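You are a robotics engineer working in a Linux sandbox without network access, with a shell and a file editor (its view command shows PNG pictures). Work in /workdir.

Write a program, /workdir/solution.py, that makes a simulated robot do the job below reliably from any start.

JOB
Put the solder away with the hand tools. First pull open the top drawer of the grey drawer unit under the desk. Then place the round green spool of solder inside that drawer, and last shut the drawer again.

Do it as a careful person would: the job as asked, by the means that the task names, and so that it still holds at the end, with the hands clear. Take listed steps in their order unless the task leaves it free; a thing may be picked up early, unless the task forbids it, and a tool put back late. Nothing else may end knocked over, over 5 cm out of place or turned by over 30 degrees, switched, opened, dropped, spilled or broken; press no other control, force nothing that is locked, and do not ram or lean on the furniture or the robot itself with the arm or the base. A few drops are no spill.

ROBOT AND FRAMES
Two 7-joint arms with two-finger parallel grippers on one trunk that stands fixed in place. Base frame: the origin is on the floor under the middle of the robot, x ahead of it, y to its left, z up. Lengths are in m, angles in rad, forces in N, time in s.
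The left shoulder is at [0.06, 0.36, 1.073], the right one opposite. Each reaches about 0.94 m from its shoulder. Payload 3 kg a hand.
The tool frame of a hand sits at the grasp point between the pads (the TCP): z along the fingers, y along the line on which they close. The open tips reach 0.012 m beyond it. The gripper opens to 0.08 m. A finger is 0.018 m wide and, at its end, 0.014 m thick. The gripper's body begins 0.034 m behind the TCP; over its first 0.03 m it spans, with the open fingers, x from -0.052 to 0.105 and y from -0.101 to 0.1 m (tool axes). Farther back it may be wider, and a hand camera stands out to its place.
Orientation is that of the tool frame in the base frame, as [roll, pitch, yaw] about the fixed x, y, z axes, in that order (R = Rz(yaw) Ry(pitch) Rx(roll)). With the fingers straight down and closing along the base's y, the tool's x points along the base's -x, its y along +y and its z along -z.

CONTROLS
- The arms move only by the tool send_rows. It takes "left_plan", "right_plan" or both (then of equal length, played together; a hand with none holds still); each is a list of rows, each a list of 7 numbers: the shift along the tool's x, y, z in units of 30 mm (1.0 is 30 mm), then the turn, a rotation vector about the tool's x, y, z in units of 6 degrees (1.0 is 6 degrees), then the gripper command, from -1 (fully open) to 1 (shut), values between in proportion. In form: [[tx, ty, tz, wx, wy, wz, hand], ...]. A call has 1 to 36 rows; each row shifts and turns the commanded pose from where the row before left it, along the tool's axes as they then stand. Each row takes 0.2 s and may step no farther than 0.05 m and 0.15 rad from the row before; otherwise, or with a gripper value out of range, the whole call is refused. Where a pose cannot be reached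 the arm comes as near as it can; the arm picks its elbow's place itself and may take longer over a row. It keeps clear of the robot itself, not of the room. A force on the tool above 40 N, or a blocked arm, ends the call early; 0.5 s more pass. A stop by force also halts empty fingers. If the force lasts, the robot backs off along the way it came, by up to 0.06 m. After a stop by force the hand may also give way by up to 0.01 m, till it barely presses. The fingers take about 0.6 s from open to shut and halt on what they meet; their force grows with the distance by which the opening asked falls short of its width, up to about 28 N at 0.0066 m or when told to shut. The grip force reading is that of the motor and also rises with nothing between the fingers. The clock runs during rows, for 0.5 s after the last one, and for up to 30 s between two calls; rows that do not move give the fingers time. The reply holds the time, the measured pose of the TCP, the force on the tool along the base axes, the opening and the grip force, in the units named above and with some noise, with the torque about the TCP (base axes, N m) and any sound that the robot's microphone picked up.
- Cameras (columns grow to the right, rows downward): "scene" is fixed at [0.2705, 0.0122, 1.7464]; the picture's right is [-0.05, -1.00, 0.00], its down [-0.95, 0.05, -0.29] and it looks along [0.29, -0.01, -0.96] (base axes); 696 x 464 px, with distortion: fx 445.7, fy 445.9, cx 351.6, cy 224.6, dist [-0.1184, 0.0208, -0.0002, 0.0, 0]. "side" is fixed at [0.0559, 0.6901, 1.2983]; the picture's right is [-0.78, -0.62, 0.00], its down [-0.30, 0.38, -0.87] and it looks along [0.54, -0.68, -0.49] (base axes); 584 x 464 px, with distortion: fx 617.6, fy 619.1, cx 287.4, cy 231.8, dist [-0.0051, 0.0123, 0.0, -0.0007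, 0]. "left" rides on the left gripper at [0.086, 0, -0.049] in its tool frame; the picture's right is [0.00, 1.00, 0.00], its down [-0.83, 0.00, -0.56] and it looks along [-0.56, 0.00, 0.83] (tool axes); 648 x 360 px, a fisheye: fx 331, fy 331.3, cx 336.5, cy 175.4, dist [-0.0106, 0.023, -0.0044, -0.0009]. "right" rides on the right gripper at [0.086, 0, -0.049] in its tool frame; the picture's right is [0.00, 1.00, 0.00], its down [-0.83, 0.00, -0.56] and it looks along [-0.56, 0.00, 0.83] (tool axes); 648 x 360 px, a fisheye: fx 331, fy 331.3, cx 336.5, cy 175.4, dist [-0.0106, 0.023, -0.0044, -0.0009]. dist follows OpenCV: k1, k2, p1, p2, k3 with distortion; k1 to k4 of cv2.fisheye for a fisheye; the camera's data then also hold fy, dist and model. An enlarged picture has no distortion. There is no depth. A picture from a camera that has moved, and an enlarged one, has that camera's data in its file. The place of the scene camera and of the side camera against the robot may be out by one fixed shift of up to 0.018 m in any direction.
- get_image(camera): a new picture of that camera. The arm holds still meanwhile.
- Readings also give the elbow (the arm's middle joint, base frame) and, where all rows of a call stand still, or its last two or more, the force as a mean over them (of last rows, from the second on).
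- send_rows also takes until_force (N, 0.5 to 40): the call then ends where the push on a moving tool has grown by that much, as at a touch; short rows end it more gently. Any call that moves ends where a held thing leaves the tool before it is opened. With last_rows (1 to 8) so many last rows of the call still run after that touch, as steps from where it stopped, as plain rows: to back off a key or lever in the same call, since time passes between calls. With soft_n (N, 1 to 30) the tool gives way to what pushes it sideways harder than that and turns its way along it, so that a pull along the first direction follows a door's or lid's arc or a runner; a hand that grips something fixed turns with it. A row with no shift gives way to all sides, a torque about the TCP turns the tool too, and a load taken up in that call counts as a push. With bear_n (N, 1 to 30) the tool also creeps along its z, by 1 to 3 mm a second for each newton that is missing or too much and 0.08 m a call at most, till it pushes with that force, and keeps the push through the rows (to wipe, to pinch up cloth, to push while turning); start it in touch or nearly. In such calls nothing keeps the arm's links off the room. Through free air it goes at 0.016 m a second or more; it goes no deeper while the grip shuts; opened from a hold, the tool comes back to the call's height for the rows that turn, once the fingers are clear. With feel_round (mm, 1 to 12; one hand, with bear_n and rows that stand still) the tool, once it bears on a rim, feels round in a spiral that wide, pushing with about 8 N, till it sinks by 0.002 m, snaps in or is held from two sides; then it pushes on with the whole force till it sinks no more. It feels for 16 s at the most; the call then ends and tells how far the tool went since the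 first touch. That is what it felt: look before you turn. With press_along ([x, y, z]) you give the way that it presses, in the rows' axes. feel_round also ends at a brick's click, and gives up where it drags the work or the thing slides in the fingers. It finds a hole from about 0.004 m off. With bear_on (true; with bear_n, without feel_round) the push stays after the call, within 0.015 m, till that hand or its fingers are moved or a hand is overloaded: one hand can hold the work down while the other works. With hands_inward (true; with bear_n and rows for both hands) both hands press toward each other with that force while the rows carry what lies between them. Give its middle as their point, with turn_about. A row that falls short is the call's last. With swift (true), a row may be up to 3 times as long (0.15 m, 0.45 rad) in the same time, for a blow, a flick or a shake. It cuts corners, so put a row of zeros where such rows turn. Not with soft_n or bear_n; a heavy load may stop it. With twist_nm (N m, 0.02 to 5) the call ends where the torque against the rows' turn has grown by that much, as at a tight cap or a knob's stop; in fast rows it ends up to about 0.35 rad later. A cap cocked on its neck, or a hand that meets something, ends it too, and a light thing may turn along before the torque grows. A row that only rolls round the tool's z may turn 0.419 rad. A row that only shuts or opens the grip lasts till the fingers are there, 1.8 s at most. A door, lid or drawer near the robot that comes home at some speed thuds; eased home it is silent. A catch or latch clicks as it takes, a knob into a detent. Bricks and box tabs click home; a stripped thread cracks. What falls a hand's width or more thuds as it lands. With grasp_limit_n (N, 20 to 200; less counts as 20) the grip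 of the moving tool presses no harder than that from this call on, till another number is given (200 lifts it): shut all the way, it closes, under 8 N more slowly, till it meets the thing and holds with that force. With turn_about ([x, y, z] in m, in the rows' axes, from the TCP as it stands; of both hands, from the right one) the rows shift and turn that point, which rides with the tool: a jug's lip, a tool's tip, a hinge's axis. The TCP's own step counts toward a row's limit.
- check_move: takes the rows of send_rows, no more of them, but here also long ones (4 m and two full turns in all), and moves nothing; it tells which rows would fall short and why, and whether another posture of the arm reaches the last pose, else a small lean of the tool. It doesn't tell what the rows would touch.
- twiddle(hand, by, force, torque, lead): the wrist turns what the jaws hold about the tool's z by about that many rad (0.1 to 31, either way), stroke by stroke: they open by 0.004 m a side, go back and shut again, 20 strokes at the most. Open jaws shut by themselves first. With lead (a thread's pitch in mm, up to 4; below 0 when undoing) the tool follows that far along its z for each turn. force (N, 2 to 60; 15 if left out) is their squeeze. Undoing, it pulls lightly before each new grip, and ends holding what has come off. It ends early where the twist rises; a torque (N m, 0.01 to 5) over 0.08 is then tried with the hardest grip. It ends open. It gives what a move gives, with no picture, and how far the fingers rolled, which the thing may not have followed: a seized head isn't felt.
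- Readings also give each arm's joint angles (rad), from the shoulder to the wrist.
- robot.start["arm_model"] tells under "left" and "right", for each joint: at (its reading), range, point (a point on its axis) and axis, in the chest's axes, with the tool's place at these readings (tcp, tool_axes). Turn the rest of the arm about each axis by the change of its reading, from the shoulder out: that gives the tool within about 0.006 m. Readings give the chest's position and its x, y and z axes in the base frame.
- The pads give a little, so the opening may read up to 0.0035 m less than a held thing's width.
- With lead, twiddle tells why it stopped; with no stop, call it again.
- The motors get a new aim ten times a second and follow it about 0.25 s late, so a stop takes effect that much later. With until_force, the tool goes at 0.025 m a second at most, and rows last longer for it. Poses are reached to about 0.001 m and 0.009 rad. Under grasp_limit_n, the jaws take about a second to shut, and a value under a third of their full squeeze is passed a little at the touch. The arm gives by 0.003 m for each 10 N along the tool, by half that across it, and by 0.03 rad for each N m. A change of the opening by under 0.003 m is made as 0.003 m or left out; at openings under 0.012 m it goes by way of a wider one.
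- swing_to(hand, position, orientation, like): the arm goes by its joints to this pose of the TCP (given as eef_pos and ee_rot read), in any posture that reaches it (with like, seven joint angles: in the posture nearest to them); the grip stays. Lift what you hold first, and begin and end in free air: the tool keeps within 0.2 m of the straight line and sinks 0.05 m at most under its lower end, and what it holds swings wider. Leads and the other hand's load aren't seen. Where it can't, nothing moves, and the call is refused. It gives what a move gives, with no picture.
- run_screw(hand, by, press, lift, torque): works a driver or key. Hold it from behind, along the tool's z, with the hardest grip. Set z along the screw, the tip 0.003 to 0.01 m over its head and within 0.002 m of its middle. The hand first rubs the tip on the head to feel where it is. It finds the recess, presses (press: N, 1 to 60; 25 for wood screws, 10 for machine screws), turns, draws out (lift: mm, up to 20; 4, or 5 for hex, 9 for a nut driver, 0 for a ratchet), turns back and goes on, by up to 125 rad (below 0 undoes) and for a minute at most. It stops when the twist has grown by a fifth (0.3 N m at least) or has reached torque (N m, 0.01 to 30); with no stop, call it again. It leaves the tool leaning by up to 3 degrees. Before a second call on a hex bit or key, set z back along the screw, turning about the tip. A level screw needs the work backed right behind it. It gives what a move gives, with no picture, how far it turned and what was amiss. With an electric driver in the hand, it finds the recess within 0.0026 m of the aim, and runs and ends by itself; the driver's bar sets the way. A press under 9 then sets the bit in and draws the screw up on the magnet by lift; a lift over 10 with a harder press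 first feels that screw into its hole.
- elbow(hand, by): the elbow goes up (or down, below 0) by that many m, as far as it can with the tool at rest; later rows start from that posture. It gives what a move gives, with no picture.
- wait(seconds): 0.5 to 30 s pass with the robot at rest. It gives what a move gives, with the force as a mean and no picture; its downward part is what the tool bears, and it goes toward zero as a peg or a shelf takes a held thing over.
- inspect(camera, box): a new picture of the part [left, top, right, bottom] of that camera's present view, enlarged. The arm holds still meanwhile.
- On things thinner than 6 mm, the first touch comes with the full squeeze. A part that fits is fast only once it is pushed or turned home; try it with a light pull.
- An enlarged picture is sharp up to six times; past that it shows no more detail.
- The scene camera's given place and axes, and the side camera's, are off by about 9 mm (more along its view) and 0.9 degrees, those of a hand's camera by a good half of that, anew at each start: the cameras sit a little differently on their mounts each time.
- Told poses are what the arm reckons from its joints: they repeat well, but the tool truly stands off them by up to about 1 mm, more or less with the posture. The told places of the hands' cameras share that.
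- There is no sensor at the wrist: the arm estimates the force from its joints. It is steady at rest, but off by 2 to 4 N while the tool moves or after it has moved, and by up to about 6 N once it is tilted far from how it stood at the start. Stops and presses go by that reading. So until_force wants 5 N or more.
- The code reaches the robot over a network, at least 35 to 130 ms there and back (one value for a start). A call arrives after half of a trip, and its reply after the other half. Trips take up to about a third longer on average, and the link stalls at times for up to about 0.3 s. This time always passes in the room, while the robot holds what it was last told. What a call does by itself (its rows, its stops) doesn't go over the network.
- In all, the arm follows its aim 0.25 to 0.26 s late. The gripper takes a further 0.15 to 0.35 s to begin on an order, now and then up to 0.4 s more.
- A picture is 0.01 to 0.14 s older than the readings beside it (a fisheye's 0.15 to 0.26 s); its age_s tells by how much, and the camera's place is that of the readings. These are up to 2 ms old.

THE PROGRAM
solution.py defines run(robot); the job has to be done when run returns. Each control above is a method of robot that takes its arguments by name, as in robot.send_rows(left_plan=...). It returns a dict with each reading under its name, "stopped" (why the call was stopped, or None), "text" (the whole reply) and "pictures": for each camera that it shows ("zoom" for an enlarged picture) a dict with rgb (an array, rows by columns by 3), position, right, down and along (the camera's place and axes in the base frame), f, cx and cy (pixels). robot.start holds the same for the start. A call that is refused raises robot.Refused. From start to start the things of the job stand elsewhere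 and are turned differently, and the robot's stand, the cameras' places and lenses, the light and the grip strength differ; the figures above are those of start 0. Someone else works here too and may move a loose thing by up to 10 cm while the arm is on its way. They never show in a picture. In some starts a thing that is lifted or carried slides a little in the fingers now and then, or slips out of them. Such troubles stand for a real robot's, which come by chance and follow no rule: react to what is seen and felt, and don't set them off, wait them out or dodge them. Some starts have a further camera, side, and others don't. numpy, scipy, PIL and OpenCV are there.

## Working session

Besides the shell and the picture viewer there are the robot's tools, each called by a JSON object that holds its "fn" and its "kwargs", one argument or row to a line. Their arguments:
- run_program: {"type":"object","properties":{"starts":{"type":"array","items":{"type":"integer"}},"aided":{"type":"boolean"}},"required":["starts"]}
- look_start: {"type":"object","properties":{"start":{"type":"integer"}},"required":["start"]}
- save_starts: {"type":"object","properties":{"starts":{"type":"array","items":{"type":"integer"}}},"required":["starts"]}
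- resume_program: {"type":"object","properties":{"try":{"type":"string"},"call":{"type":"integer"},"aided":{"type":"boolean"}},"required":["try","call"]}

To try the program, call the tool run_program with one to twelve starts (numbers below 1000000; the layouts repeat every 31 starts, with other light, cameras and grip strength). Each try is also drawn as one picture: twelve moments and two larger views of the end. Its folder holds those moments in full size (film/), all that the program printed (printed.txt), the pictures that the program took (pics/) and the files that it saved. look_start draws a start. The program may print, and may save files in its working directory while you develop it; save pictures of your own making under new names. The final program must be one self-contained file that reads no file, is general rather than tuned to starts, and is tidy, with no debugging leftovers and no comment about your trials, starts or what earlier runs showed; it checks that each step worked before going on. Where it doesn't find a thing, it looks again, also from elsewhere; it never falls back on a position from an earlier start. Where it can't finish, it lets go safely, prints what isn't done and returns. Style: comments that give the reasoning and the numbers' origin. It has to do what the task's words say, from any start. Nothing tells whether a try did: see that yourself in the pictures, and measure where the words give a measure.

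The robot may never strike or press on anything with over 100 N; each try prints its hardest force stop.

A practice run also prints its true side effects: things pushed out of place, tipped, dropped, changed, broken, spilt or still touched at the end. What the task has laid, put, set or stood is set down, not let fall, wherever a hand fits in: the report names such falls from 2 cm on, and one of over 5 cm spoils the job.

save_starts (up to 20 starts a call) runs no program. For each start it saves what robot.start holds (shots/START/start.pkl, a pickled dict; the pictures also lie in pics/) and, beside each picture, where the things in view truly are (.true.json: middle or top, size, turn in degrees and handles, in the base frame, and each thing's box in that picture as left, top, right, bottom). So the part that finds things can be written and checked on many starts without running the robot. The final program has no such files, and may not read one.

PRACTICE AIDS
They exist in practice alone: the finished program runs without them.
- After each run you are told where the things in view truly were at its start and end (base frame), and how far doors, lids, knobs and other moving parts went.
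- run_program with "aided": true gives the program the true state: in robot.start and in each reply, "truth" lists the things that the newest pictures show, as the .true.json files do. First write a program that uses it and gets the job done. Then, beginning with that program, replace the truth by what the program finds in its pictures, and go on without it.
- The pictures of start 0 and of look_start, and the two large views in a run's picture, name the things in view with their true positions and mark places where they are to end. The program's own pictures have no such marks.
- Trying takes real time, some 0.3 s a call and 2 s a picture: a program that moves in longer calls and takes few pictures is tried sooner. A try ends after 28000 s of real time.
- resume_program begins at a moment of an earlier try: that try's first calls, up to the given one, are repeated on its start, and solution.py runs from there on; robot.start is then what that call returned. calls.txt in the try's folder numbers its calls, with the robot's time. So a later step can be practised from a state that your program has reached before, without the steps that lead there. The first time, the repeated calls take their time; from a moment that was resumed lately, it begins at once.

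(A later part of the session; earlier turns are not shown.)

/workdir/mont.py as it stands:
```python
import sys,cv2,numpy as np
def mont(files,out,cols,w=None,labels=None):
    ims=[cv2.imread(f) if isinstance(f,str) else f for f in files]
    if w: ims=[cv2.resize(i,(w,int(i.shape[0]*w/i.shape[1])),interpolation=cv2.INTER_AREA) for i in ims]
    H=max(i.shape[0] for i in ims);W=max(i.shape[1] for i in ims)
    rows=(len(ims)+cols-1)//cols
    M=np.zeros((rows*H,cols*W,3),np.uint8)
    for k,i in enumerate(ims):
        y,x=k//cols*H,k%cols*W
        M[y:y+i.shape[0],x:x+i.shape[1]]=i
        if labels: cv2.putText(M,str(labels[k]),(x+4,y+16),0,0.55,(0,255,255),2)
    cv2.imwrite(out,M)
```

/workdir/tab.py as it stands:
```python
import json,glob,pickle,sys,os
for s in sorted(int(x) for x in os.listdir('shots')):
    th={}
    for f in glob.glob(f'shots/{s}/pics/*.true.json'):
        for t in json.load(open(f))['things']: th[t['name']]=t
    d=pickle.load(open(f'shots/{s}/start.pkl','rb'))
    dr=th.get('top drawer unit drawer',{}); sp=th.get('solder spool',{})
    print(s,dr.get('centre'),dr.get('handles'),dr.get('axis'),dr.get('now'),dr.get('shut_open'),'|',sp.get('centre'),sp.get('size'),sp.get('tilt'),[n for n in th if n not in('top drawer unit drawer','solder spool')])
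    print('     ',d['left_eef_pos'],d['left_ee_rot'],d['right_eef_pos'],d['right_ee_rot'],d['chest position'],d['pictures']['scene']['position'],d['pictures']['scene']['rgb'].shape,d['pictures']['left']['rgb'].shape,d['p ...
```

```bash
cd /workdir; python3 tab.py | tail -40; python3 -c "
from mont import *
S=list(range(19,31))
mont([f'shots/{s}/pics/000_scene.png' for s in S],'v/a.png',4,500,S)
"
```

```text
20 [0.905, -0.03, 0.523] [[0.72, -0.03, 0.546]] [-1.0, 0.0, 0.0] 0.0 [0.0, 0.415] | [0.786, -0.164, 0.763] [0.052, 0.052, 0.026] 0 []
      [0.6578, 0.216, 1.0553] [3.141, 0.0, 3.141] [0.4769, -0.3017, 1.0058] [3.141, 0.0, 3.141] [0.0001, -0.0, 1.073] [0.2399 0.1802 2.0669] (464, 696, 3) (360, 648, 3) fisheye True
21 [0.905, 0.02, 0.523] [[0.72, 0.02, 0.546]] [-1.0, 0.0, 0.0] 0.0 [0.0, 0.415] | [0.85, -0.265, 0.763] [0.052, 0.052, 0.026] 0 []
      [0.5331, 0.1828, 0.99] [3.142, -0.002, 3.141] [0.5605, -0.3969, 1.061] [-3.142, 0.002, 3.14] [0.0, 0.0002, 1.073] [ 0.3332 -0.0371  1.7256] (464, 696, 3) (360, 648, 3) fisheye True
22 [0.855, -0.03, 0.523] [[0.67, -0.03, 0.546]] [-1.0, 0.0, 0.0] 0.0 [0.0, 0.415] | [0.844, -0.318, 0.763] [0.052, 0.052, 0.026] 0 ['blue pack minus lead', 'blue pack plug', 'blue pack plus lead']
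      [0.615, 0.1793, 1.0177] [3.141, 0.0, 3.14] [0.4797, -0.4018, 1.0143] [3.142, 0.0, 3.141] [0.0, 0.0, 1.0729] [ 0.4594 -0.1617  1.7808] (464, 696, 3) (360, 648, 3) fisheye True
23 [0.905, -0.08, 0.523] [[0.72, -0.08, 0.546]] [-1.0, 0.0, 0.0] 0.0 [0.0, 0.415] | [0.796, -0.247, 0.763] [0.052, 0.052, 0.026] 0 []
      [0.6473, 0.1524, 1.0563] [3.142, 0.0, 3.141] [0.4753, -0.3563, 0.9534] [-3.142, 0.0, -3.141] [0.0001, 0.0001, 1.0731] [ 0.6083 -0.156   1.8061] (464, 696, 3) (360, 648, 3) fisheye True
24 [0.905, 0.02, 0.523] [[0.72, 0.02, 0.546]] [-1.0, 0.0, 0.0] 0.0 [0.0, 0.415] | [0.861, 0.02, 0.763] [0.052, 0.052, 0.026] 0 []
      [0.4873, 0.223, 1.0101] [3.14, 0.002, 3.138] [0.5726, -0.2631, 1.0383] [-3.141, 0.0, 3.14] [-0.0, -0.0002, 1.0731] [ 0.6019 -0.3214  1.7596] (464, 696, 3) (360, 648, 3) fisheye True
25 [0.905, -0.08, 0.523] [[0.72, -0.08, 0.546]] [-1.0, 0.0, 0.0] 0.0 [0.0, 0.415] | [0.9, -0.225, 0.763] [0.052, 0.052, 0.026] 0 []
      [0.5914, 0.1019, 1.0336] [-3.141, 0.002, 3.14] [0.4209, -0.3021, 1.0603] [-3.141, 0.0, 3.142] [-0.0, 0.0001, 1.073] [ 0.483  -0.3246  1.7634] (464, 696, 3) (360, 648, 3) fisheye True
26 [0.855, 0.02, 0.523] [[0.67, 0.02, 0.546]] [-1.0, 0.0, 0.0] 0.0 [0.0, 0.415] | [0.701, -0.16, 0.763] [0.052, 0.052, 0.026] 0 []
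      [0.4921, 0.1572, 0.9653] [-3.141, 0.0, -3.141] [0.4928, -0.2167, 0.9639] [-3.141, 0.002, 3.142] [0.0, -0.0001, 1.0731] [0.3096 0.0509 1.7505] (464, 696, 3) (360, 648, 3) fisheye True
27 [0.905, -0.08, 0.523] [[0.72, -0.08, 0.546]] [-1.0, 0.0, 0.0] 0.0 [0.0, 0.415] | [0.809, -0.328, 0.763] [0.052, 0.052, 0.026] 0 []
      [0.6006, 0.1388, 1.0022] [-3.142, 0.0, -3.141] [0.3888, -0.3379, 1.0189] [3.141, 0.002, -3.14] [0.0001, -0.0001, 1.073] [0.3239 0.0032 1.7303] (464, 696, 3) (360, 648, 3) fisheye True
28 [0.905, -0.08, 0.523] [[0.72, -0.08, 0.546]] [-1.0, 0.0, 0.0] 0.0 [0.0, 0.415] | [0.773, -0.292, 0.763] [0.052, 0.052, 0.026] 0 []
      [0.5822, 0.0285, 0.991] [3.142, 0.0, 3.138] [0.4333, -0.3736, 0.969] [-3.142, 0.0, -3.14] [0.0001, -0.0, 1.073] [ 0.421  -0.4118  1.7257] (464, 696, 3) (360, 648, 3) fisheye True
29 [0.855, -0.08, 0.523] [[0.67, -0.08, 0.546]] [-1.0, 0.0, 0.0] 0.0 [0.0, 0.415] | [0.72, -0.354, 0.763] [0.052, 0.052, 0.026] 0 ['flight pack']
      [0.602, 0.0124, 0.9855] [3.142, 0.0, -3.142] [0.5244, -0.3608, 1.0405] [3.14, 0.002, -3.141] [-0.0003, 0.0, 1.073] [ 0.403  -0.1825  1.7689] (464, 696, 3) (360, 648, 3) fisheye True
30 [0.855, -0.03, 0.523] [[0.67, -0.03, 0.546]] [-1.0, 0.0, 0.0] 0.0 [0.0, 0.415] | [0.7, -0.211, 0.763] [0.052, 0.052, 0.026] 0 []
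      [0.4808, 0.0657, 1.0217] [-3.14, 0.002, 3.141] [0.4429, -0.3293, 0.9897] [3.141, 0.0, -3.142] [-0.0001, 0.0, 1.073] [ 0.2452 -0.1971  1.7141] (464, 696, 3) (360, 648, 3) fisheye True
31 [0.905, -0.03, 0.523] [[0.72, -0.03, 0.546]] [-1.0, 0.0, 0.0] 0.0 [0.0, 0.415] | [0.822, 0.005, 0.763] [0.052, 0.052, 0.026] 0 []
      [0.5762, 0.1801, 1.0088] [-3.141, 0.0, 3.142] [0.5773, -0.2342, 0.9638] [-3.141, 0.0, -3.142] [0.0002, -0.0001, 1.073] [ 0.6293 -0.2187  1.7998] (464, 696, 3) (360, 648, 3) fisheye True
32 [0.905, -0.03, 0.523] [[0.72, -0.03, 0.546]] [-1.0, 0.0, 0.0] 0.0 [0.0, 0.415] | [0.753, -0.069, 0.763] [0.052, 0.052, 0.026] 0 []
      [0.5632, 0.2424, 0.9614] [3.141, 0.0, -3.141] [0.6103, -0.3411, 0.9989] [3.141, 0.0, -3.142] [0.0001, 0.0001, 1.0728] [0.3964 0.1729 1.7432] (464, 696, 3) (360, 648, 3) fisheye True
41 [0.69, -0.661, 0.523] [[0.559, -0.53, 0.546]] [-0.71, 0.71, 0.0] 0.0 [0.0, 0.415] | [0.448, -0.708, 0.763] [0.052, 0.052, 0.026] 0 []
      [0.5839, -0.0148, 1.0545] [-3.141, 0.0, 3.142] [0.3502, -0.521, 1.0618] [3.141, 0.0, 3.142] [-0.0, -0.0001, 1.073] [ 0.5993 -0.1012  1.7801] (464, 696, 3) (360, 648, 3) fisheye True
43 [0.661, 0.548, 0.523] [[0.53, 0.417, 0.546]] [-0.71, -0.71, 0.0] 0.0 [0.0, 0.415] | [0.807, 0.334, 0.763] [0.052, 0.052, 0.026] 0 ['blue pack minus lead', 'flight pack', 'blue pack plug', 'blue pack plus lead']
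      [0.3909, 0.5543, 1.062] [-3.141, 0.0, -3.141] [0.5643, 0.0093, 0.9562] [-3.141, 0.0, 3.141] [-0.0001, 0.0001, 1.073] [0.2672 0.1268 1.7309] (464, 696, 3) (360, 648, 3) fisheye True
1000 [0.955, -0.08, 0.523] [[0.77, -0.08, 0.546]] [-1.0, 0.0, 0.0] 0.0 [0.0, 0.415] | [0.949, -0.326, 0.763] [0.052, 0.052, 0.026] 0 []
      [0.4819, 0.0539, 1.0438] [-3.142, 0.0, 3.141] [0.4588, -0.3487, 1.0243] [3.141, 0.0, -3.141] [-0.0, -0.0001, 1.0731] [ 0.3638 -0.3915  2.0729] (464, 696, 3) (360, 648, 3) fisheye True
2001 [0.855, 0.02, 0.523] [[0.67, 0.02, 0.546]] [-1.0, 0.0, 0.0] 0.0 [0.0, 0.415] | [0.852, -0.052, 0.763] [0.052, 0.052, 0.026] 0 ['blue pack plug', 'blue pack minus lead']
      [0.5963, 0.2585, 1.0075] [3.141, -0.002, 3.14] [0.5163, -0.1797, 0.9584] [-3.141, 0.0, 3.141] [-0.0002, 0.0, 1.073] [0.4085 0.0764 1.7957] (464, 696, 3) (360, 648, 3) fisheye True
3002 [0.855, 0.02, 0.523] [[0.67, 0.02, 0.546]] [-1.0, 0.0, 0.0] 0.0 [0.0, 0.415] | [0.701, -0.16, 0.763] [0.052, 0.052, 0.026] 0 []
      [0.5698, 0.2146, 1.0475] [3.142, 0.0, -3.141] [0.4493, -0.2843, 1.0125] [-3.141, 0.002, -3.141] [0.0, -0.0, 1.073] [ 0.1512 -0.2101  2.0504] (464, 696, 3) (360, 648, 3) fisheye True
4003 [0.905, 0.02, 0.523] [[0.72, 0.02, 0.546]] [-1.0, 0.0, 0.0] 0.0 [0.0, 0.415] | [0.76, -0.093, 0.763] [0.052, 0.052, 0.026] 0 []
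      [0.5023, 0.167, 1.0223] [-3.142, -0.002, 3.14] [0.5221, -0.2886, 1.0118] [3.141, 0.0, -3.141] [-0.0001, -0.0, 1.0729] [2.2530e-01 1.9000e-03 2.0682e+00] (464, 696, 3) (360, 648, 3) fisheye True
5004 [0.855, -0.08, 0.523] [[0.67, -0.08, 0.546]] [-1.0, 0.0, 0.0] 0.0 [0.0, 0.415] | [0.743, -0.128, 0.763] [0.052, 0.052, 0.026] 0 ['green pack plug', 'green pack plus lead']
      [0.5147, 0.1546, 1.0054] [-3.141, 0.0, 3.14] [0.5932, -0.3197, 0.9909] [-3.141, 0.0, -3.141] [-0.0002, -0.0001, 1.0731] [0.2749 0.0064 1.7426] (464, 696, 3) (360, 648, 3) fisheye True
```

View /workdir/v/a.png

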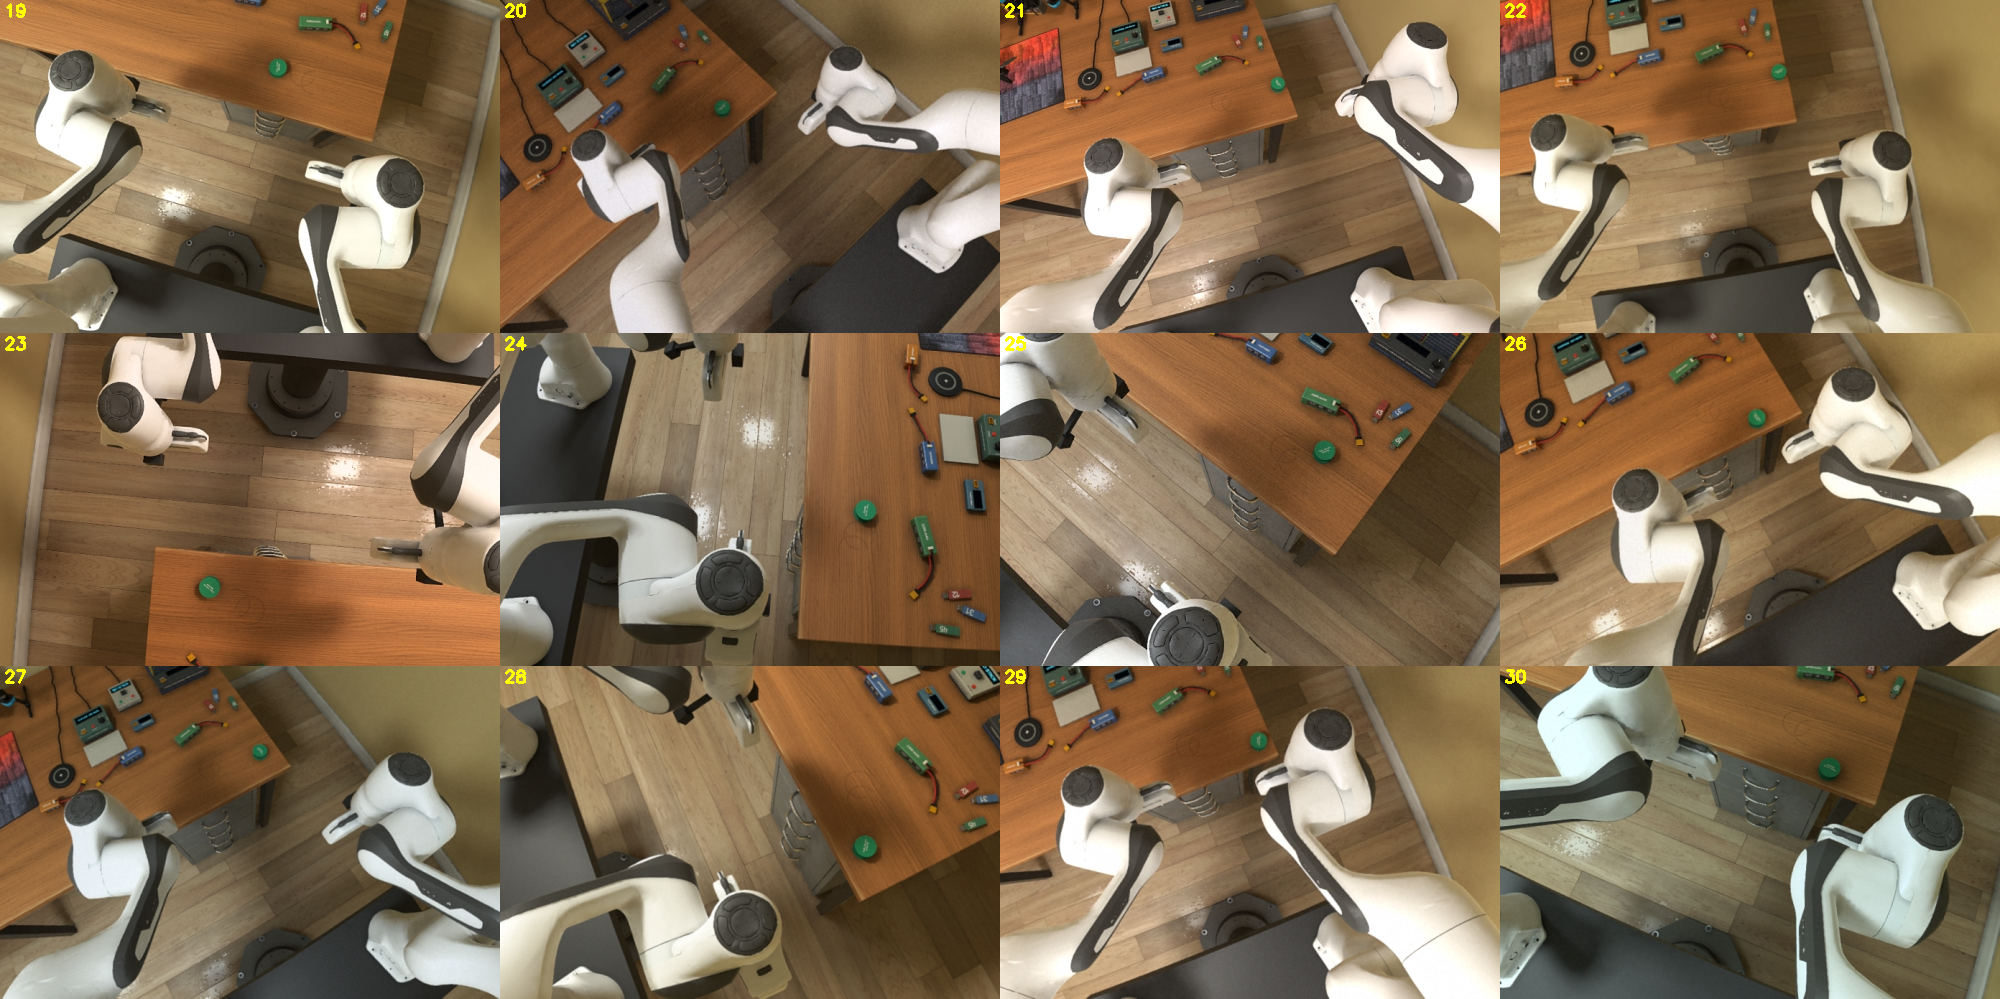

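```bash
cd /workdir; python3 -c "
from mont import *
S=[1,8,10,12,15,29]
mont([f'shots/{s}/pics/000_{c}.png' for s in S for c in ('left','right')],'v/a.png',3,648,[f'{s}{c}' for s in S for c in 'LR'])
mont([f'shots/{s}/pics/000_side.png' for s in S],'v/b.png',3,None,S)
"
```

```text
(no output)
```

View /workdir/v/a.png

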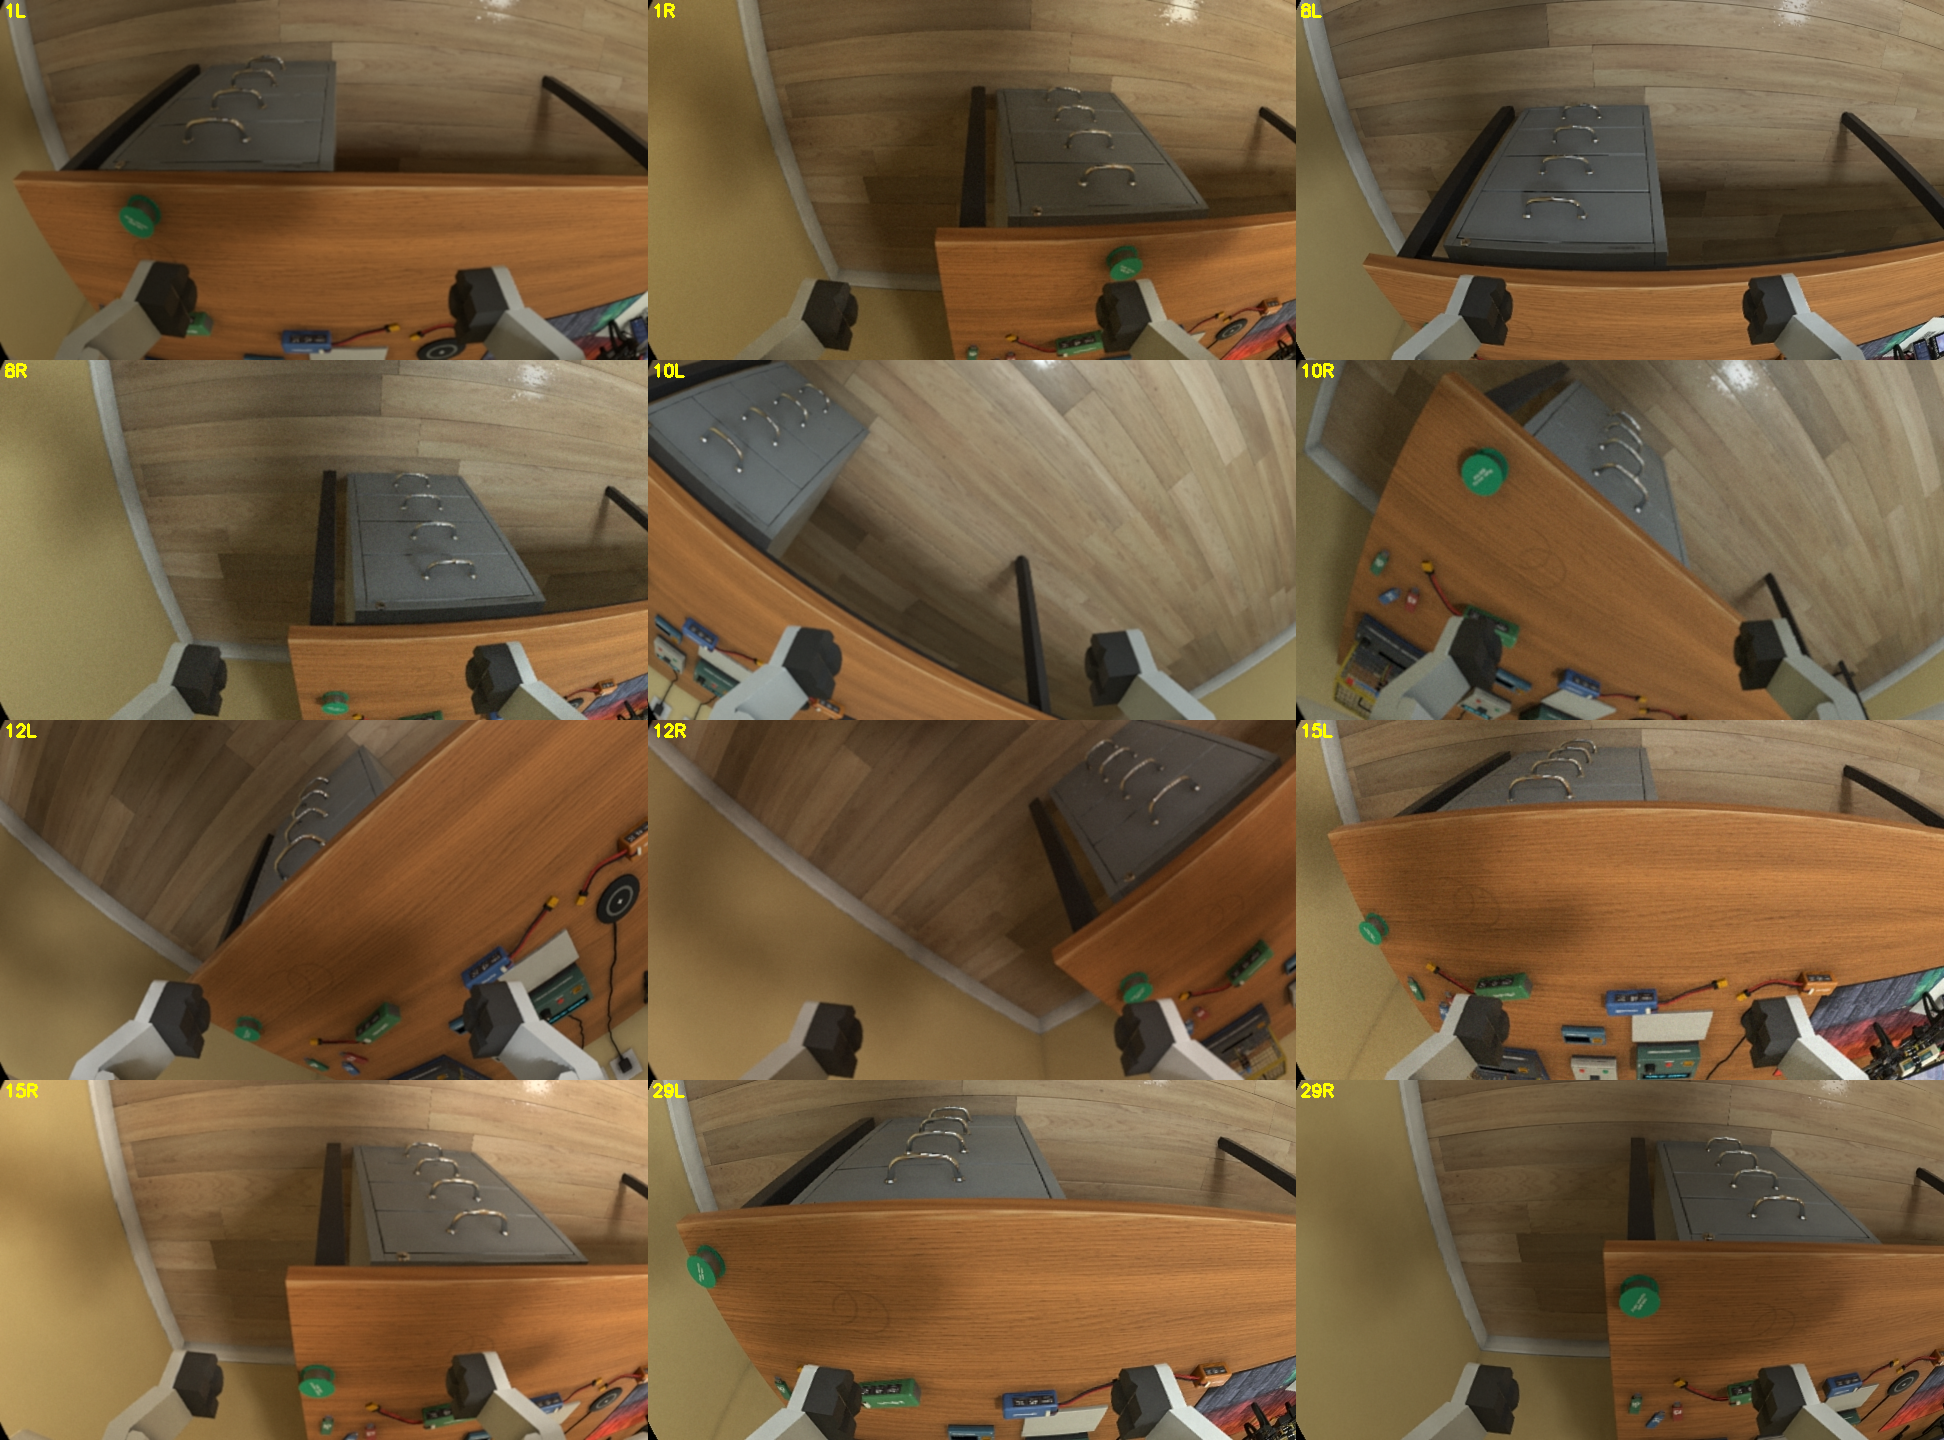

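View /workdir/v/b.png

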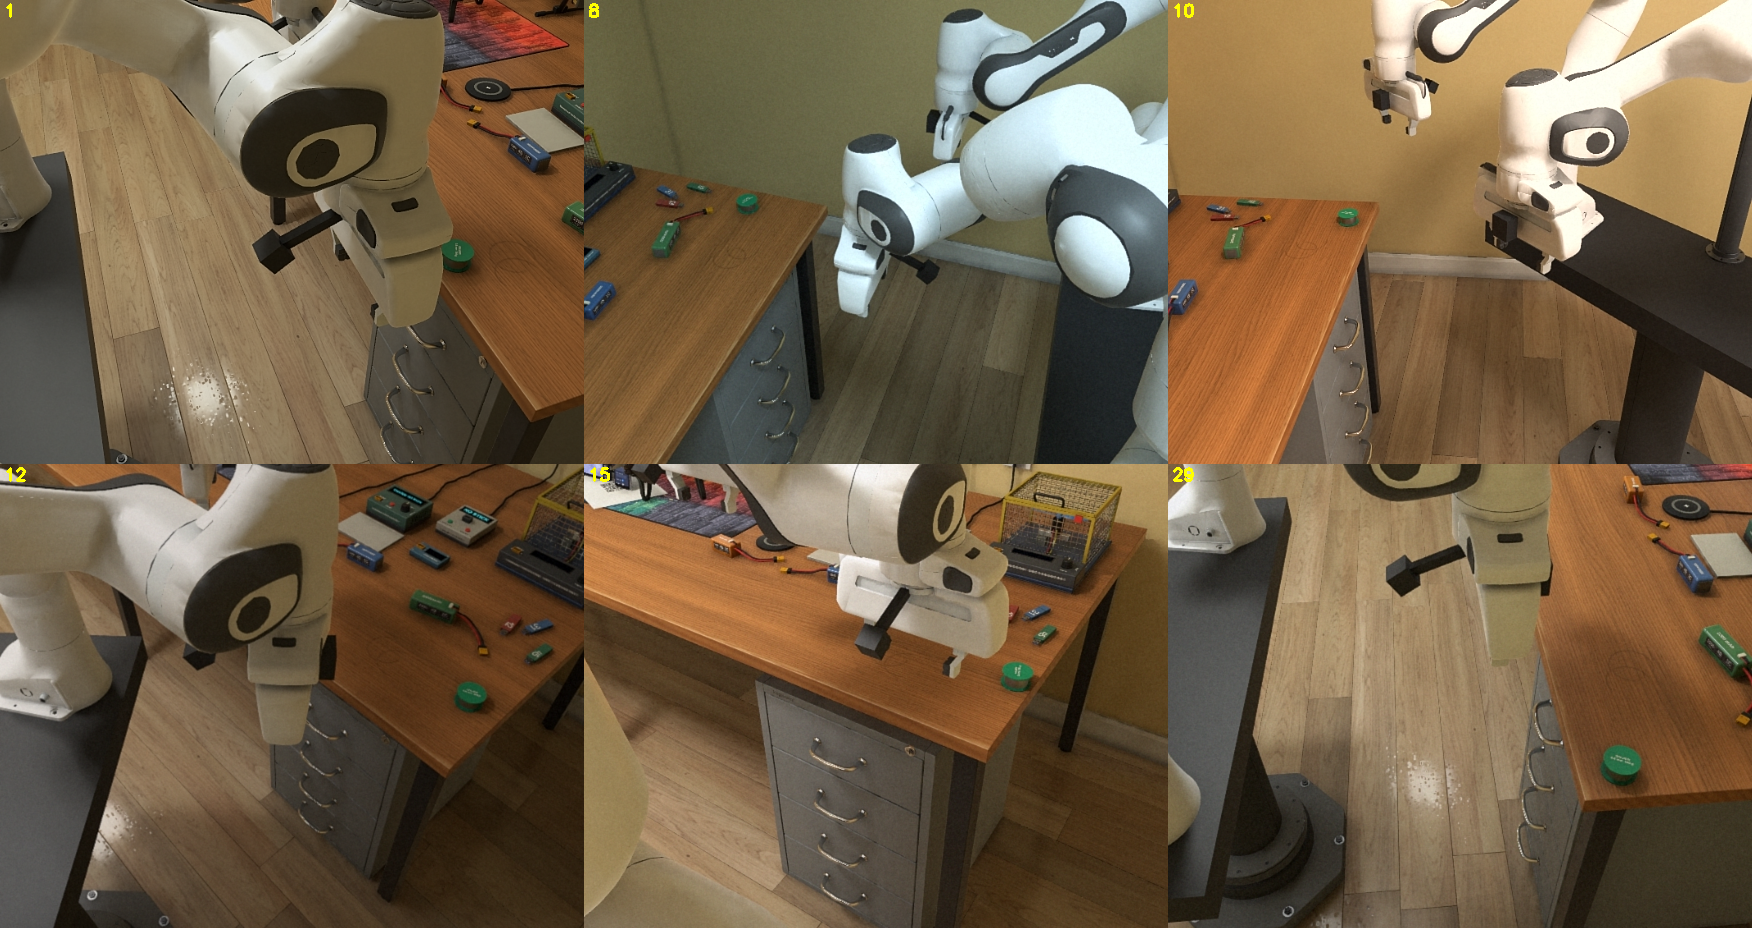

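```bash
cd /workdir; cat > kin.py <<'E'
import numpy as np,pickle
from scipy.spatial.transform import Rotation as Rot
from scipy.optimize import least_squares
class Kin:
    def __init__(s,start,hand):
        m=start['arm_model'][hand]
        C=np.array(start['chest axes']).T; o=np.array(start['chest position'])
        s.at=np.array(m['at']); s.rng=np.array(m['range'])
        s.pt=np.array(m['point'])@C.T+o; s.ax=np.array(m['axis'])@C.T
        s.ax/=np.linalg.norm(s.ax,axis=1)[:,None]
        s.tcp=C@np.array(m['tcp'])+o; s.R=C@np.array(m['tool_axes']).T
    def fk(s,q):
        R=np.eye(3);t=np.zeros(3);P=[];A=[]
        for i in range(7):
            P.append(R@s.pt[i]+t);A.append(R@s.ax[i])
            k=s.ax[i];a=q[i]-s.at[i]
            K=np.array([[0,-k[2],k[1]],[k[2],0,-k[0]],[-k[1],k[0],0]])
            Ri=np.eye(3)+np.sin(a)*K+(1-np.cos(a))*K@K
            t=t+R@(s.pt[i]-Ri@s.pt[i]);R=R@Ri
        return R@s.tcp+t,R@s.R,np.array(P),np.array(A)
    def ik(s,p,R,q0,it=100):
        q=np.array(q0,float)
        for _ in range(it):
            t,Rt,P,A=s.fk(q)
            e=np.r_[p-t,0.3*Rot.from_matrix(R@Rt.T).as_rotvec()]
            if np.linalg.norm(e)<2e-4: break
            J=np.vstack([np.cross(A,t-P).T,0.3*A.T])
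            dq=J.T@np.linalg.solve(J@J.T+(1e-4+0.02*np.linalg.norm(e))*np.eye(6),e)
            dq*=min(1,0.4/np.abs(dq).max())
            q=np.clip(q+dq,s.rng[:,0]+0.02,s.rng[:,1]-0.02)
        return q,np.linalg.norm(e)
def frame(z,x):
    z=np.array(z,float);z/=np.linalg.norm(z);x=np.array(x,float);x=x-z*(x@z);x/=np.linalg.norm(x)
    return np.c_[x,np.cross(z,x),z]
if __name__=='__main__':
    np.set_printoptions(precision=3,suppress=True)
    d=pickle.load(open('shots/8/start.pkl','rb'))
    K=Kin(d,'right')
    for tgt in ([0.949,-0.326,0.768],[0.9,-0.225,0.768],[0.861,0.02,0.768],[0.852,-0.052,0.768],[0.842,-0.318,0.768]):
        tgt=np.array(tgt);h=tgt-K.pt[0];h[2]=0;h/=np.linalg.norm(h)
        print(tgt)
        for pitch in (30,35,40,45,50,55,60,65,70,80,90):
            a=np.radians(pitch);z=h*np.cos(a)+np.array([0,0,-np.sin(a)])
            q0=K.at.copy();q0[6]=-2.9
            q,e=K.ik(tgt,frame(z,h+[0,0,1]),q0,300);print('  ',pitch,round(e,4),q)
E
python3 kin.py
```

```text
[ 0.949 -0.326  0.768]
   30 0.0044 [ 0.039  1.708 -0.001  0.47   0.    -0.082 -3.141]
   35 0.0001 [ 0.014  1.614  0.03   0.594 -0.147 -0.026 -3.034]
   40 0.0001 [ 0.007  1.549  0.05   0.663 -0.157  0.058 -3.043]
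   45 0.0001 [ 0.002  1.526  0.071  0.657 -0.154  0.176 -3.063]
   50 0.0001 [ 0.005  1.55   0.085  0.564 -0.139  0.332 -3.09 ]
   55 0.004 [ 0.038  1.604  0.001  0.417 -0.001  0.508 -3.141]
   60 0.0117 [ 0.038  1.479  0.001  0.599 -0.002  0.534 -3.141]
   65 0.0212 [ 0.038  1.421  0.001  0.665 -0.002  0.609 -3.141]
   70 0.0336 [ 0.038  1.431  0.001  0.609 -0.002  0.736 -3.141]
   80 0.0567 [ 0.038  1.413  0.002  0.582 -0.002  0.923 -3.141]
   90 0.0825 [ 0.038  1.399  0.002  0.562 -0.002  1.084 -3.141]
[ 0.9   -0.225  0.768]
   30 0.0 [ 0.185  1.399 -0.072  1.077 -0.063 -0.382 -3.016]
   35 0.0 [ 0.174  1.348 -0.056  1.117 -0.105 -0.285 -2.996]
   40 0.0001 [ 0.155  1.307 -0.027  1.137 -0.142 -0.177 -2.99 ]
   45 0.0 [ 0.134  1.278  0.009  1.137 -0.168 -0.06  -2.996]
   50 0.0 [ 0.117  1.261  0.042  1.119 -0.178  0.066 -3.012]
   55 0.0 [ 0.106  1.255  0.068  1.08  -0.176  0.199 -3.033]
   60 0.0001 [ 0.101  1.264  0.086  1.017 -0.165  0.342 -3.055]
   65 0.0002 [ 0.103  1.291  0.097  0.923 -0.152  0.497 -3.074]
   70 0.0001 [ 0.111  1.354  0.103  0.765 -0.137  0.678 -3.094]
   80 0.0185 [ 0.159  1.38   0.002  0.644 -0.002  0.929 -3.141]
   90 0.049 [ 0.159  1.39   0.002  0.577 -0.002  1.129 -3.141]
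[0.861 0.02  0.768]
   30 0.0002 [ 0.435  1.678 -0.002  0.528 -0.069 -0.112 -3.075]
   35 0.0001 [ 0.427  1.564  0.009  0.689 -0.113 -0.071 -3.045]
   40 0.0 [ 0.413  1.513  0.038  0.732 -0.153  0.025 -3.036]
   45 0.0 [ 0.399  1.489  0.075  0.727 -0.184  0.143 -3.039]
   50 0.0001 [ 0.391  1.495  0.11   0.669 -0.2    0.285 -3.054]
   55 0.0009 [ 0.443  1.577  0.001  0.467 -0.002  0.486 -3.141]
   60 0.0083 [ 0.443  1.608  0.001  0.366 -0.001  0.64  -3.141]
   65 0.0179 [ 0.443  1.433  0.001  0.643 -0.002  0.62  -3.141]
   70 0.0302 [ 0.442  1.421  0.001  0.627 -0.002  0.73  -3.141]
   80 0.0534 [ 0.442  1.404  0.002  0.598 -0.002  0.92  -3.141]
   90 0.0795 [ 0.442  1.394  0.002  0.572 -0.002  1.084 -3.141]
[ 0.852 -0.052  0.768]
   30 0.0 [ 0.387  1.394 -0.045  1.086 -0.038 -0.386 -3.064]
   35 0.0 [ 0.383  1.343 -0.044  1.126 -0.081 -0.289 -3.029]
   40 0.0001 [ 0.368  1.303 -0.025  1.146 -0.128 -0.182 -3.004]
   45 0.0 [ 0.346  1.274  0.008  1.145 -0.17  -0.064 -2.993]
   50 0.0 [ 0.323  1.257  0.046  1.126 -0.2    0.062 -2.996]
   55 0.0 [ 0.305  1.252  0.082  1.087 -0.214  0.197 -3.009]
   60 0.0001 [ 0.295  1.261  0.111  1.025 -0.215  0.34  -3.028]
   65 0.0001 [ 0.293  1.287  0.132  0.933 -0.208  0.495 -3.049]
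   70 0.0 [ 0.3    1.347  0.148  0.781 -0.197  0.673 -3.072]
   80 0.0175 [ 0.37   1.384  0.002  0.637 -0.002  0.932 -3.141]
   90 0.0479 [ 0.37   1.386  0.002  0.583 -0.002  1.127 -3.141]
[ 0.842 -0.318  0.768]
   30 0.0228 [ 0.078  1.202 -0.039  1.509 -0.016 -0.556 -3.092]
   35 0.0 [ 0.108  1.158 -0.092  1.536 -0.07  -0.513 -3.002]
   40 0.0002 [ 0.096  1.116 -0.081  1.553 -0.108 -0.402 -2.983]
   45 0.0001 [ 0.074  1.081 -0.056  1.556 -0.14  -0.284 -2.976]
   50 0.0 [ 0.048  1.054 -0.022  1.548 -0.161 -0.16  -2.984]
   55 0.0 [ 0.024  1.035  0.012  1.527 -0.166 -0.031 -3.001]
   60 0.0 [ 0.007  1.024  0.039  1.494 -0.157  0.102 -3.025]
   65 0.0 [-0.001  1.023  0.057  1.447 -0.141  0.238 -3.048]
   70 0.0 [-0.003  1.031  0.066  1.386 -0.123  0.379 -3.068]
   80 0.0002 [ 0.004  1.084  0.07   1.21  -0.093  0.676 -3.096]
   90 0.0002 [ 0.019  1.214  0.066  0.91  -0.073  1.019 -3.115]
```

{"fn": "look_start", "kwargs": {
  "start": 8
}}

```text
time: 0.0
left_eef_pos: [0.4807, 0.0642, 0.9662]
left_ee_rot: [-3.142, -0.002, 3.14]
left_force: [0.0, 0.0, 0.0]
left_wrist_torque: [0.0, 0.0, 0.0]
left_width: 0.0799
left_finger_force: 0.0
left_joint angles: [0.471, 0.042, 0.141, 2.311, -0.007, 0.791, 0.618]
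left_elbow: [0.1389, 0.3061, 1.3849]
right_eef_pos: [0.4389, -0.3194, 1.0186]
right_ee_rot: [-3.142, 0.0, 3.141]
right_force: [0.0, 0.0, 0.0]
right_wrist_torque: [0.0, 0.0, 0.0]
right_width: 0.0799
right_finger_force: 0.1
right_joint angles: [0.028, -0.447, 0.08, 2.67, 0.044, 0.918, 0.073]
right_elbow: [-0.0029, -0.355, 1.393]
chest position: [-0.0001, 0.0, 1.073]
chest axes: [[1.0, -0.0002, 0.0], [0.0002, 1.0, 0.0], [0.0, 0.0, 1.0]]
pictures: runs/003_start8/pics/000_scene.png, runs/003_start8/pics/000_right.png, runs/003_start8/pics/000_left.png, runs/003_start8/pics/000_side.png
```

```bash
cd /workdir; cat > scan1.py <<'E'
from kin import *
np.set_printoptions(precision=2,suppress=True,linewidth=200)
d=pickle.load(open('shots/8/start.pkl','rb'))
K=Kin(d,'right')
rng=np.random.default_rng(0)
def grip(n,p,psi,side):
    n=np.array(n,float);up=np.array([0,0,1.]);z=-n*np.cos(p)-up*np.sin(p);y=side*(up*np.cos(p)-n*np.sin(p))
    R=np.c_[np.cross(y,z),y,z]
    return Rot.from_rotvec(side*y*psi).as_matrix()@R
for H in ([0.77,-0.08,0.546],[0.72,0.02,0.546],[0.55,-0.03,0.546],[0.42,-0.03,0.546]):
  print(H)
  for p in (10,20,30,40,50):
    for psi in (0,25):
        R=grip([-1,0,0],np.radians(p),np.radians(psi),1)
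        sols=[]
        for k in range(24):
            q0=rng.uniform(K.rng[:,0],K.rng[:,1]);q0[0]=rng.uniform(-1,1);q0[1]=abs(q0[1])
            q,e=K.ik(np.array(H),R,q0,60)
            if e<1e-3: sols.append((min((q-K.rng[:,0]).min(),(K.rng[:,1]-q).min()),q))
        sols.sort(key=lambda a:-a[0])
        print('  ',p,psi,len(sols),[(round(float(m),2),q) for m,q in sols[:2]])
E
time python3 scan1.py
```

```text
[0.77, -0.08, 0.546]
   10 0 0 []
   10 25 0 []
   20 0 4 [(0.04, array([ 0.26,  1.69,  0.27,  0.87, -2.7 ,  0.76, -2.09])), (0.03, array([ 0.51,  1.69, -0.16,  0.82, -2.35,  0.63, -1.9 ]))]
   20 25 7 [(0.02, array([ 0.22,  1.68,  0.23,  0.86,  2.84,  0.62, -1.47])), (0.02, array([ 0.22,  1.68,  0.23,  0.86,  2.84,  0.62, -1.47]))]
   30 0 3 [(0.05, array([ 0.31,  1.68,  0.14,  0.8 , -2.42,  0.51, -2.2 ])), (0.05, array([ 0.33,  1.68,  0.11,  0.79, -2.39,  0.5 , -2.19]))]
   30 25 7 [(0.03, array([ 0.28,  1.7 ,  0.17,  0.73,  2.79,  0.37, -1.26])), (0.02, array([ 0.35,  1.69,  0.05,  0.74,  2.84,  0.39, -1.17]))]
   40 0 0 []
   40 25 0 []
   50 0 1 [(0.02, array([ 0.35,  1.71, -0.07,  0.73, -1.32,  0.18, -3.06]))]
   50 25 0 []
[0.72, 0.02, 0.546]
   10 0 0 []
   10 25 0 []
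   20 0 0 []
   20 25 4 [(0.02, array([ 0.72,  1.68, -0.29,  0.88, -2.84,  0.63, -1.29])), (0.02, array([ 0.72,  1.68, -0.29,  0.88, -2.84,  0.63, -1.29]))]
   30 0 4 [(0.06, array([ 0.49,  1.67,  0.14,  0.82, -2.21,  0.61, -2.28])), (0.06, array([ 0.54,  1.67,  0.04,  0.8 , -2.13,  0.58, -2.26]))]
   30 25 0 []
   40 0 5 [(0.05, array([ 0.5 ,  1.67,  0.04,  0.77, -1.85,  0.42, -2.53])), (0.05, array([ 0.48,  1.67,  0.09,  0.77, -1.89,  0.44, -2.54]))]
   40 25 0 []
   50 0 2 [(0.05, array([ 0.51,  1.68, -0.02,  0.77, -1.37,  0.31, -2.94])), (0.05, array([ 0.48,  1.68,  0.04,  0.77, -1.43,  0.33, -2.94]))]
   50 25 0 []
[0.55, -0.03, 0.546]
   10 0 4 [(0.32, array([ 0.74,  1.41,  0.07,  1.65, -2.37,  1.39, -1.68])), (0.14, array([-1.86, -1.51,  2.72,  1.6 , -1.92,  0.99, -1.46]))]
   10 25 18 [(0.21, array([ 1.24,  1.52, -0.43,  1.72, -2.49,  1.2 , -1.1 ])), (0.16, array([ 0.96,  1.42, -0.21,  1.75, -2.7 ,  1.34, -1.29]))]
   20 0 5 [(0.32, array([ 0.47,  1.36,  0.27,  1.72, -2.54,  1.31, -1.84])), (0.13, array([ 0.22,  1.45,  0.47,  1.74, -2.74,  1.42, -2.01]))]
   20 25 12 [(0.13, array([ 1.04,  1.38, -0.3 ,  1.77, -2.73,  1.12, -1.14])), (0.08, array([-0.22,  1.6 ,  0.61,  1.78,  2.78,  1.15, -2.11]))]
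   30 0 6 [(0.46, array([ 0.73,  1.27, -0.  ,  1.69, -2.33,  0.92, -1.72])), (0.46, array([ 0.78,  1.27, -0.05,  1.69, -2.3 ,  0.89, -1.69]))]
   30 25 5 [(0.03, array([ 1.6 ,  1.69, -0.76,  1.69, -2.64,  0.68, -0.43])), (0.02, array([ 1.04,  1.33, -0.33,  1.76, -2.84,  0.92, -1.01]))]
   40 0 11 [(0.49, array([ 0.62,  1.24,  0.05,  1.68, -2.33,  0.73, -1.84])), (0.49, array([ 0.76,  1.24, -0.09,  1.66, -2.27,  0.65, -1.74]))]
   40 25 0 []
   50 0 13 [(0.38, array([ 1.05,  1.34, -0.45,  1.52, -2.15,  0.17, -1.55])), (0.26, array([-0.09,  1.47,  0.68,  1.73, -2.52,  0.94, -2.45]))]
   50 25 0 []
[0.42, -0.03, 0.546]
   10 0 4 [(0.35, array([ 0.89,  1.37,  0.16,  1.88, -2.21,  1.58, -1.58])), (0.28, array([ 0.58,  1.45,  0.37,  1.91, -2.47,  1.78, -1.73]))]
   10 25 14 [(0.35, array([ 1.18,  1.38, -0.14,  1.99, -2.47,  1.51, -1.24])), (0.22, array([ 0.94,  1.36,  0.01,  2.02, -2.65,  1.63, -1.39]))]
   20 0 9 [(0.45, array([ 1.17,  1.28, -0.1 ,  1.91, -2.04,  1.16, -1.48])), (0.44, array([ 1.22,  1.29, -0.15,  1.91, -2.01,  1.11, -1.46]))]
   20 25 14 [(0.27, array([ 1.63,  1.46, -0.45,  1.99, -2.32,  1.05, -0.88])), (0.19, array([ 0.97,  1.28, -0.04,  2.06, -2.67,  1.41, -1.29]))]
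   30 0 3 [(0.41, array([ 1.49,  1.32, -0.43,  1.91, -1.92,  0.66, -1.35])), (0.34, array([ 0.36,  1.33,  0.46,  2.02, -2.53,  1.44, -1.87]))]
   30 25 5 [(0.16, array([ 1.09,  1.22, -0.15,  2.07, -2.7 ,  1.16, -1.12])), (0.02, array([-1.11, -1.71,  2.44,  1.94, -2.39,  0.61, -0.35]))]
   40 0 5 [(0.52, array([ 0.58,  1.18,  0.26,  2.  , -2.34,  1.06, -1.77])), (0.41, array([ 0.34,  1.26,  0.44,  2.02, -2.46,  1.19, -1.91]))]
   40 25 1 [(0.13, array([ 1.92,  1.6 , -0.68,  1.96, -2.69,  0.63, -0.18]))]
   50 0 13 [(0.61, array([ 0.77,  1.12,  0.05,  1.94, -2.24,  0.68, -1.71])), (0.57, array([ 1.1 ,  1.16, -0.24,  1.9 , -2.19,  0.46, -1.5 ]))]
   50 25 0 []
real	0m15.409s
user	0m13.105s
sys	0m0.250s
```

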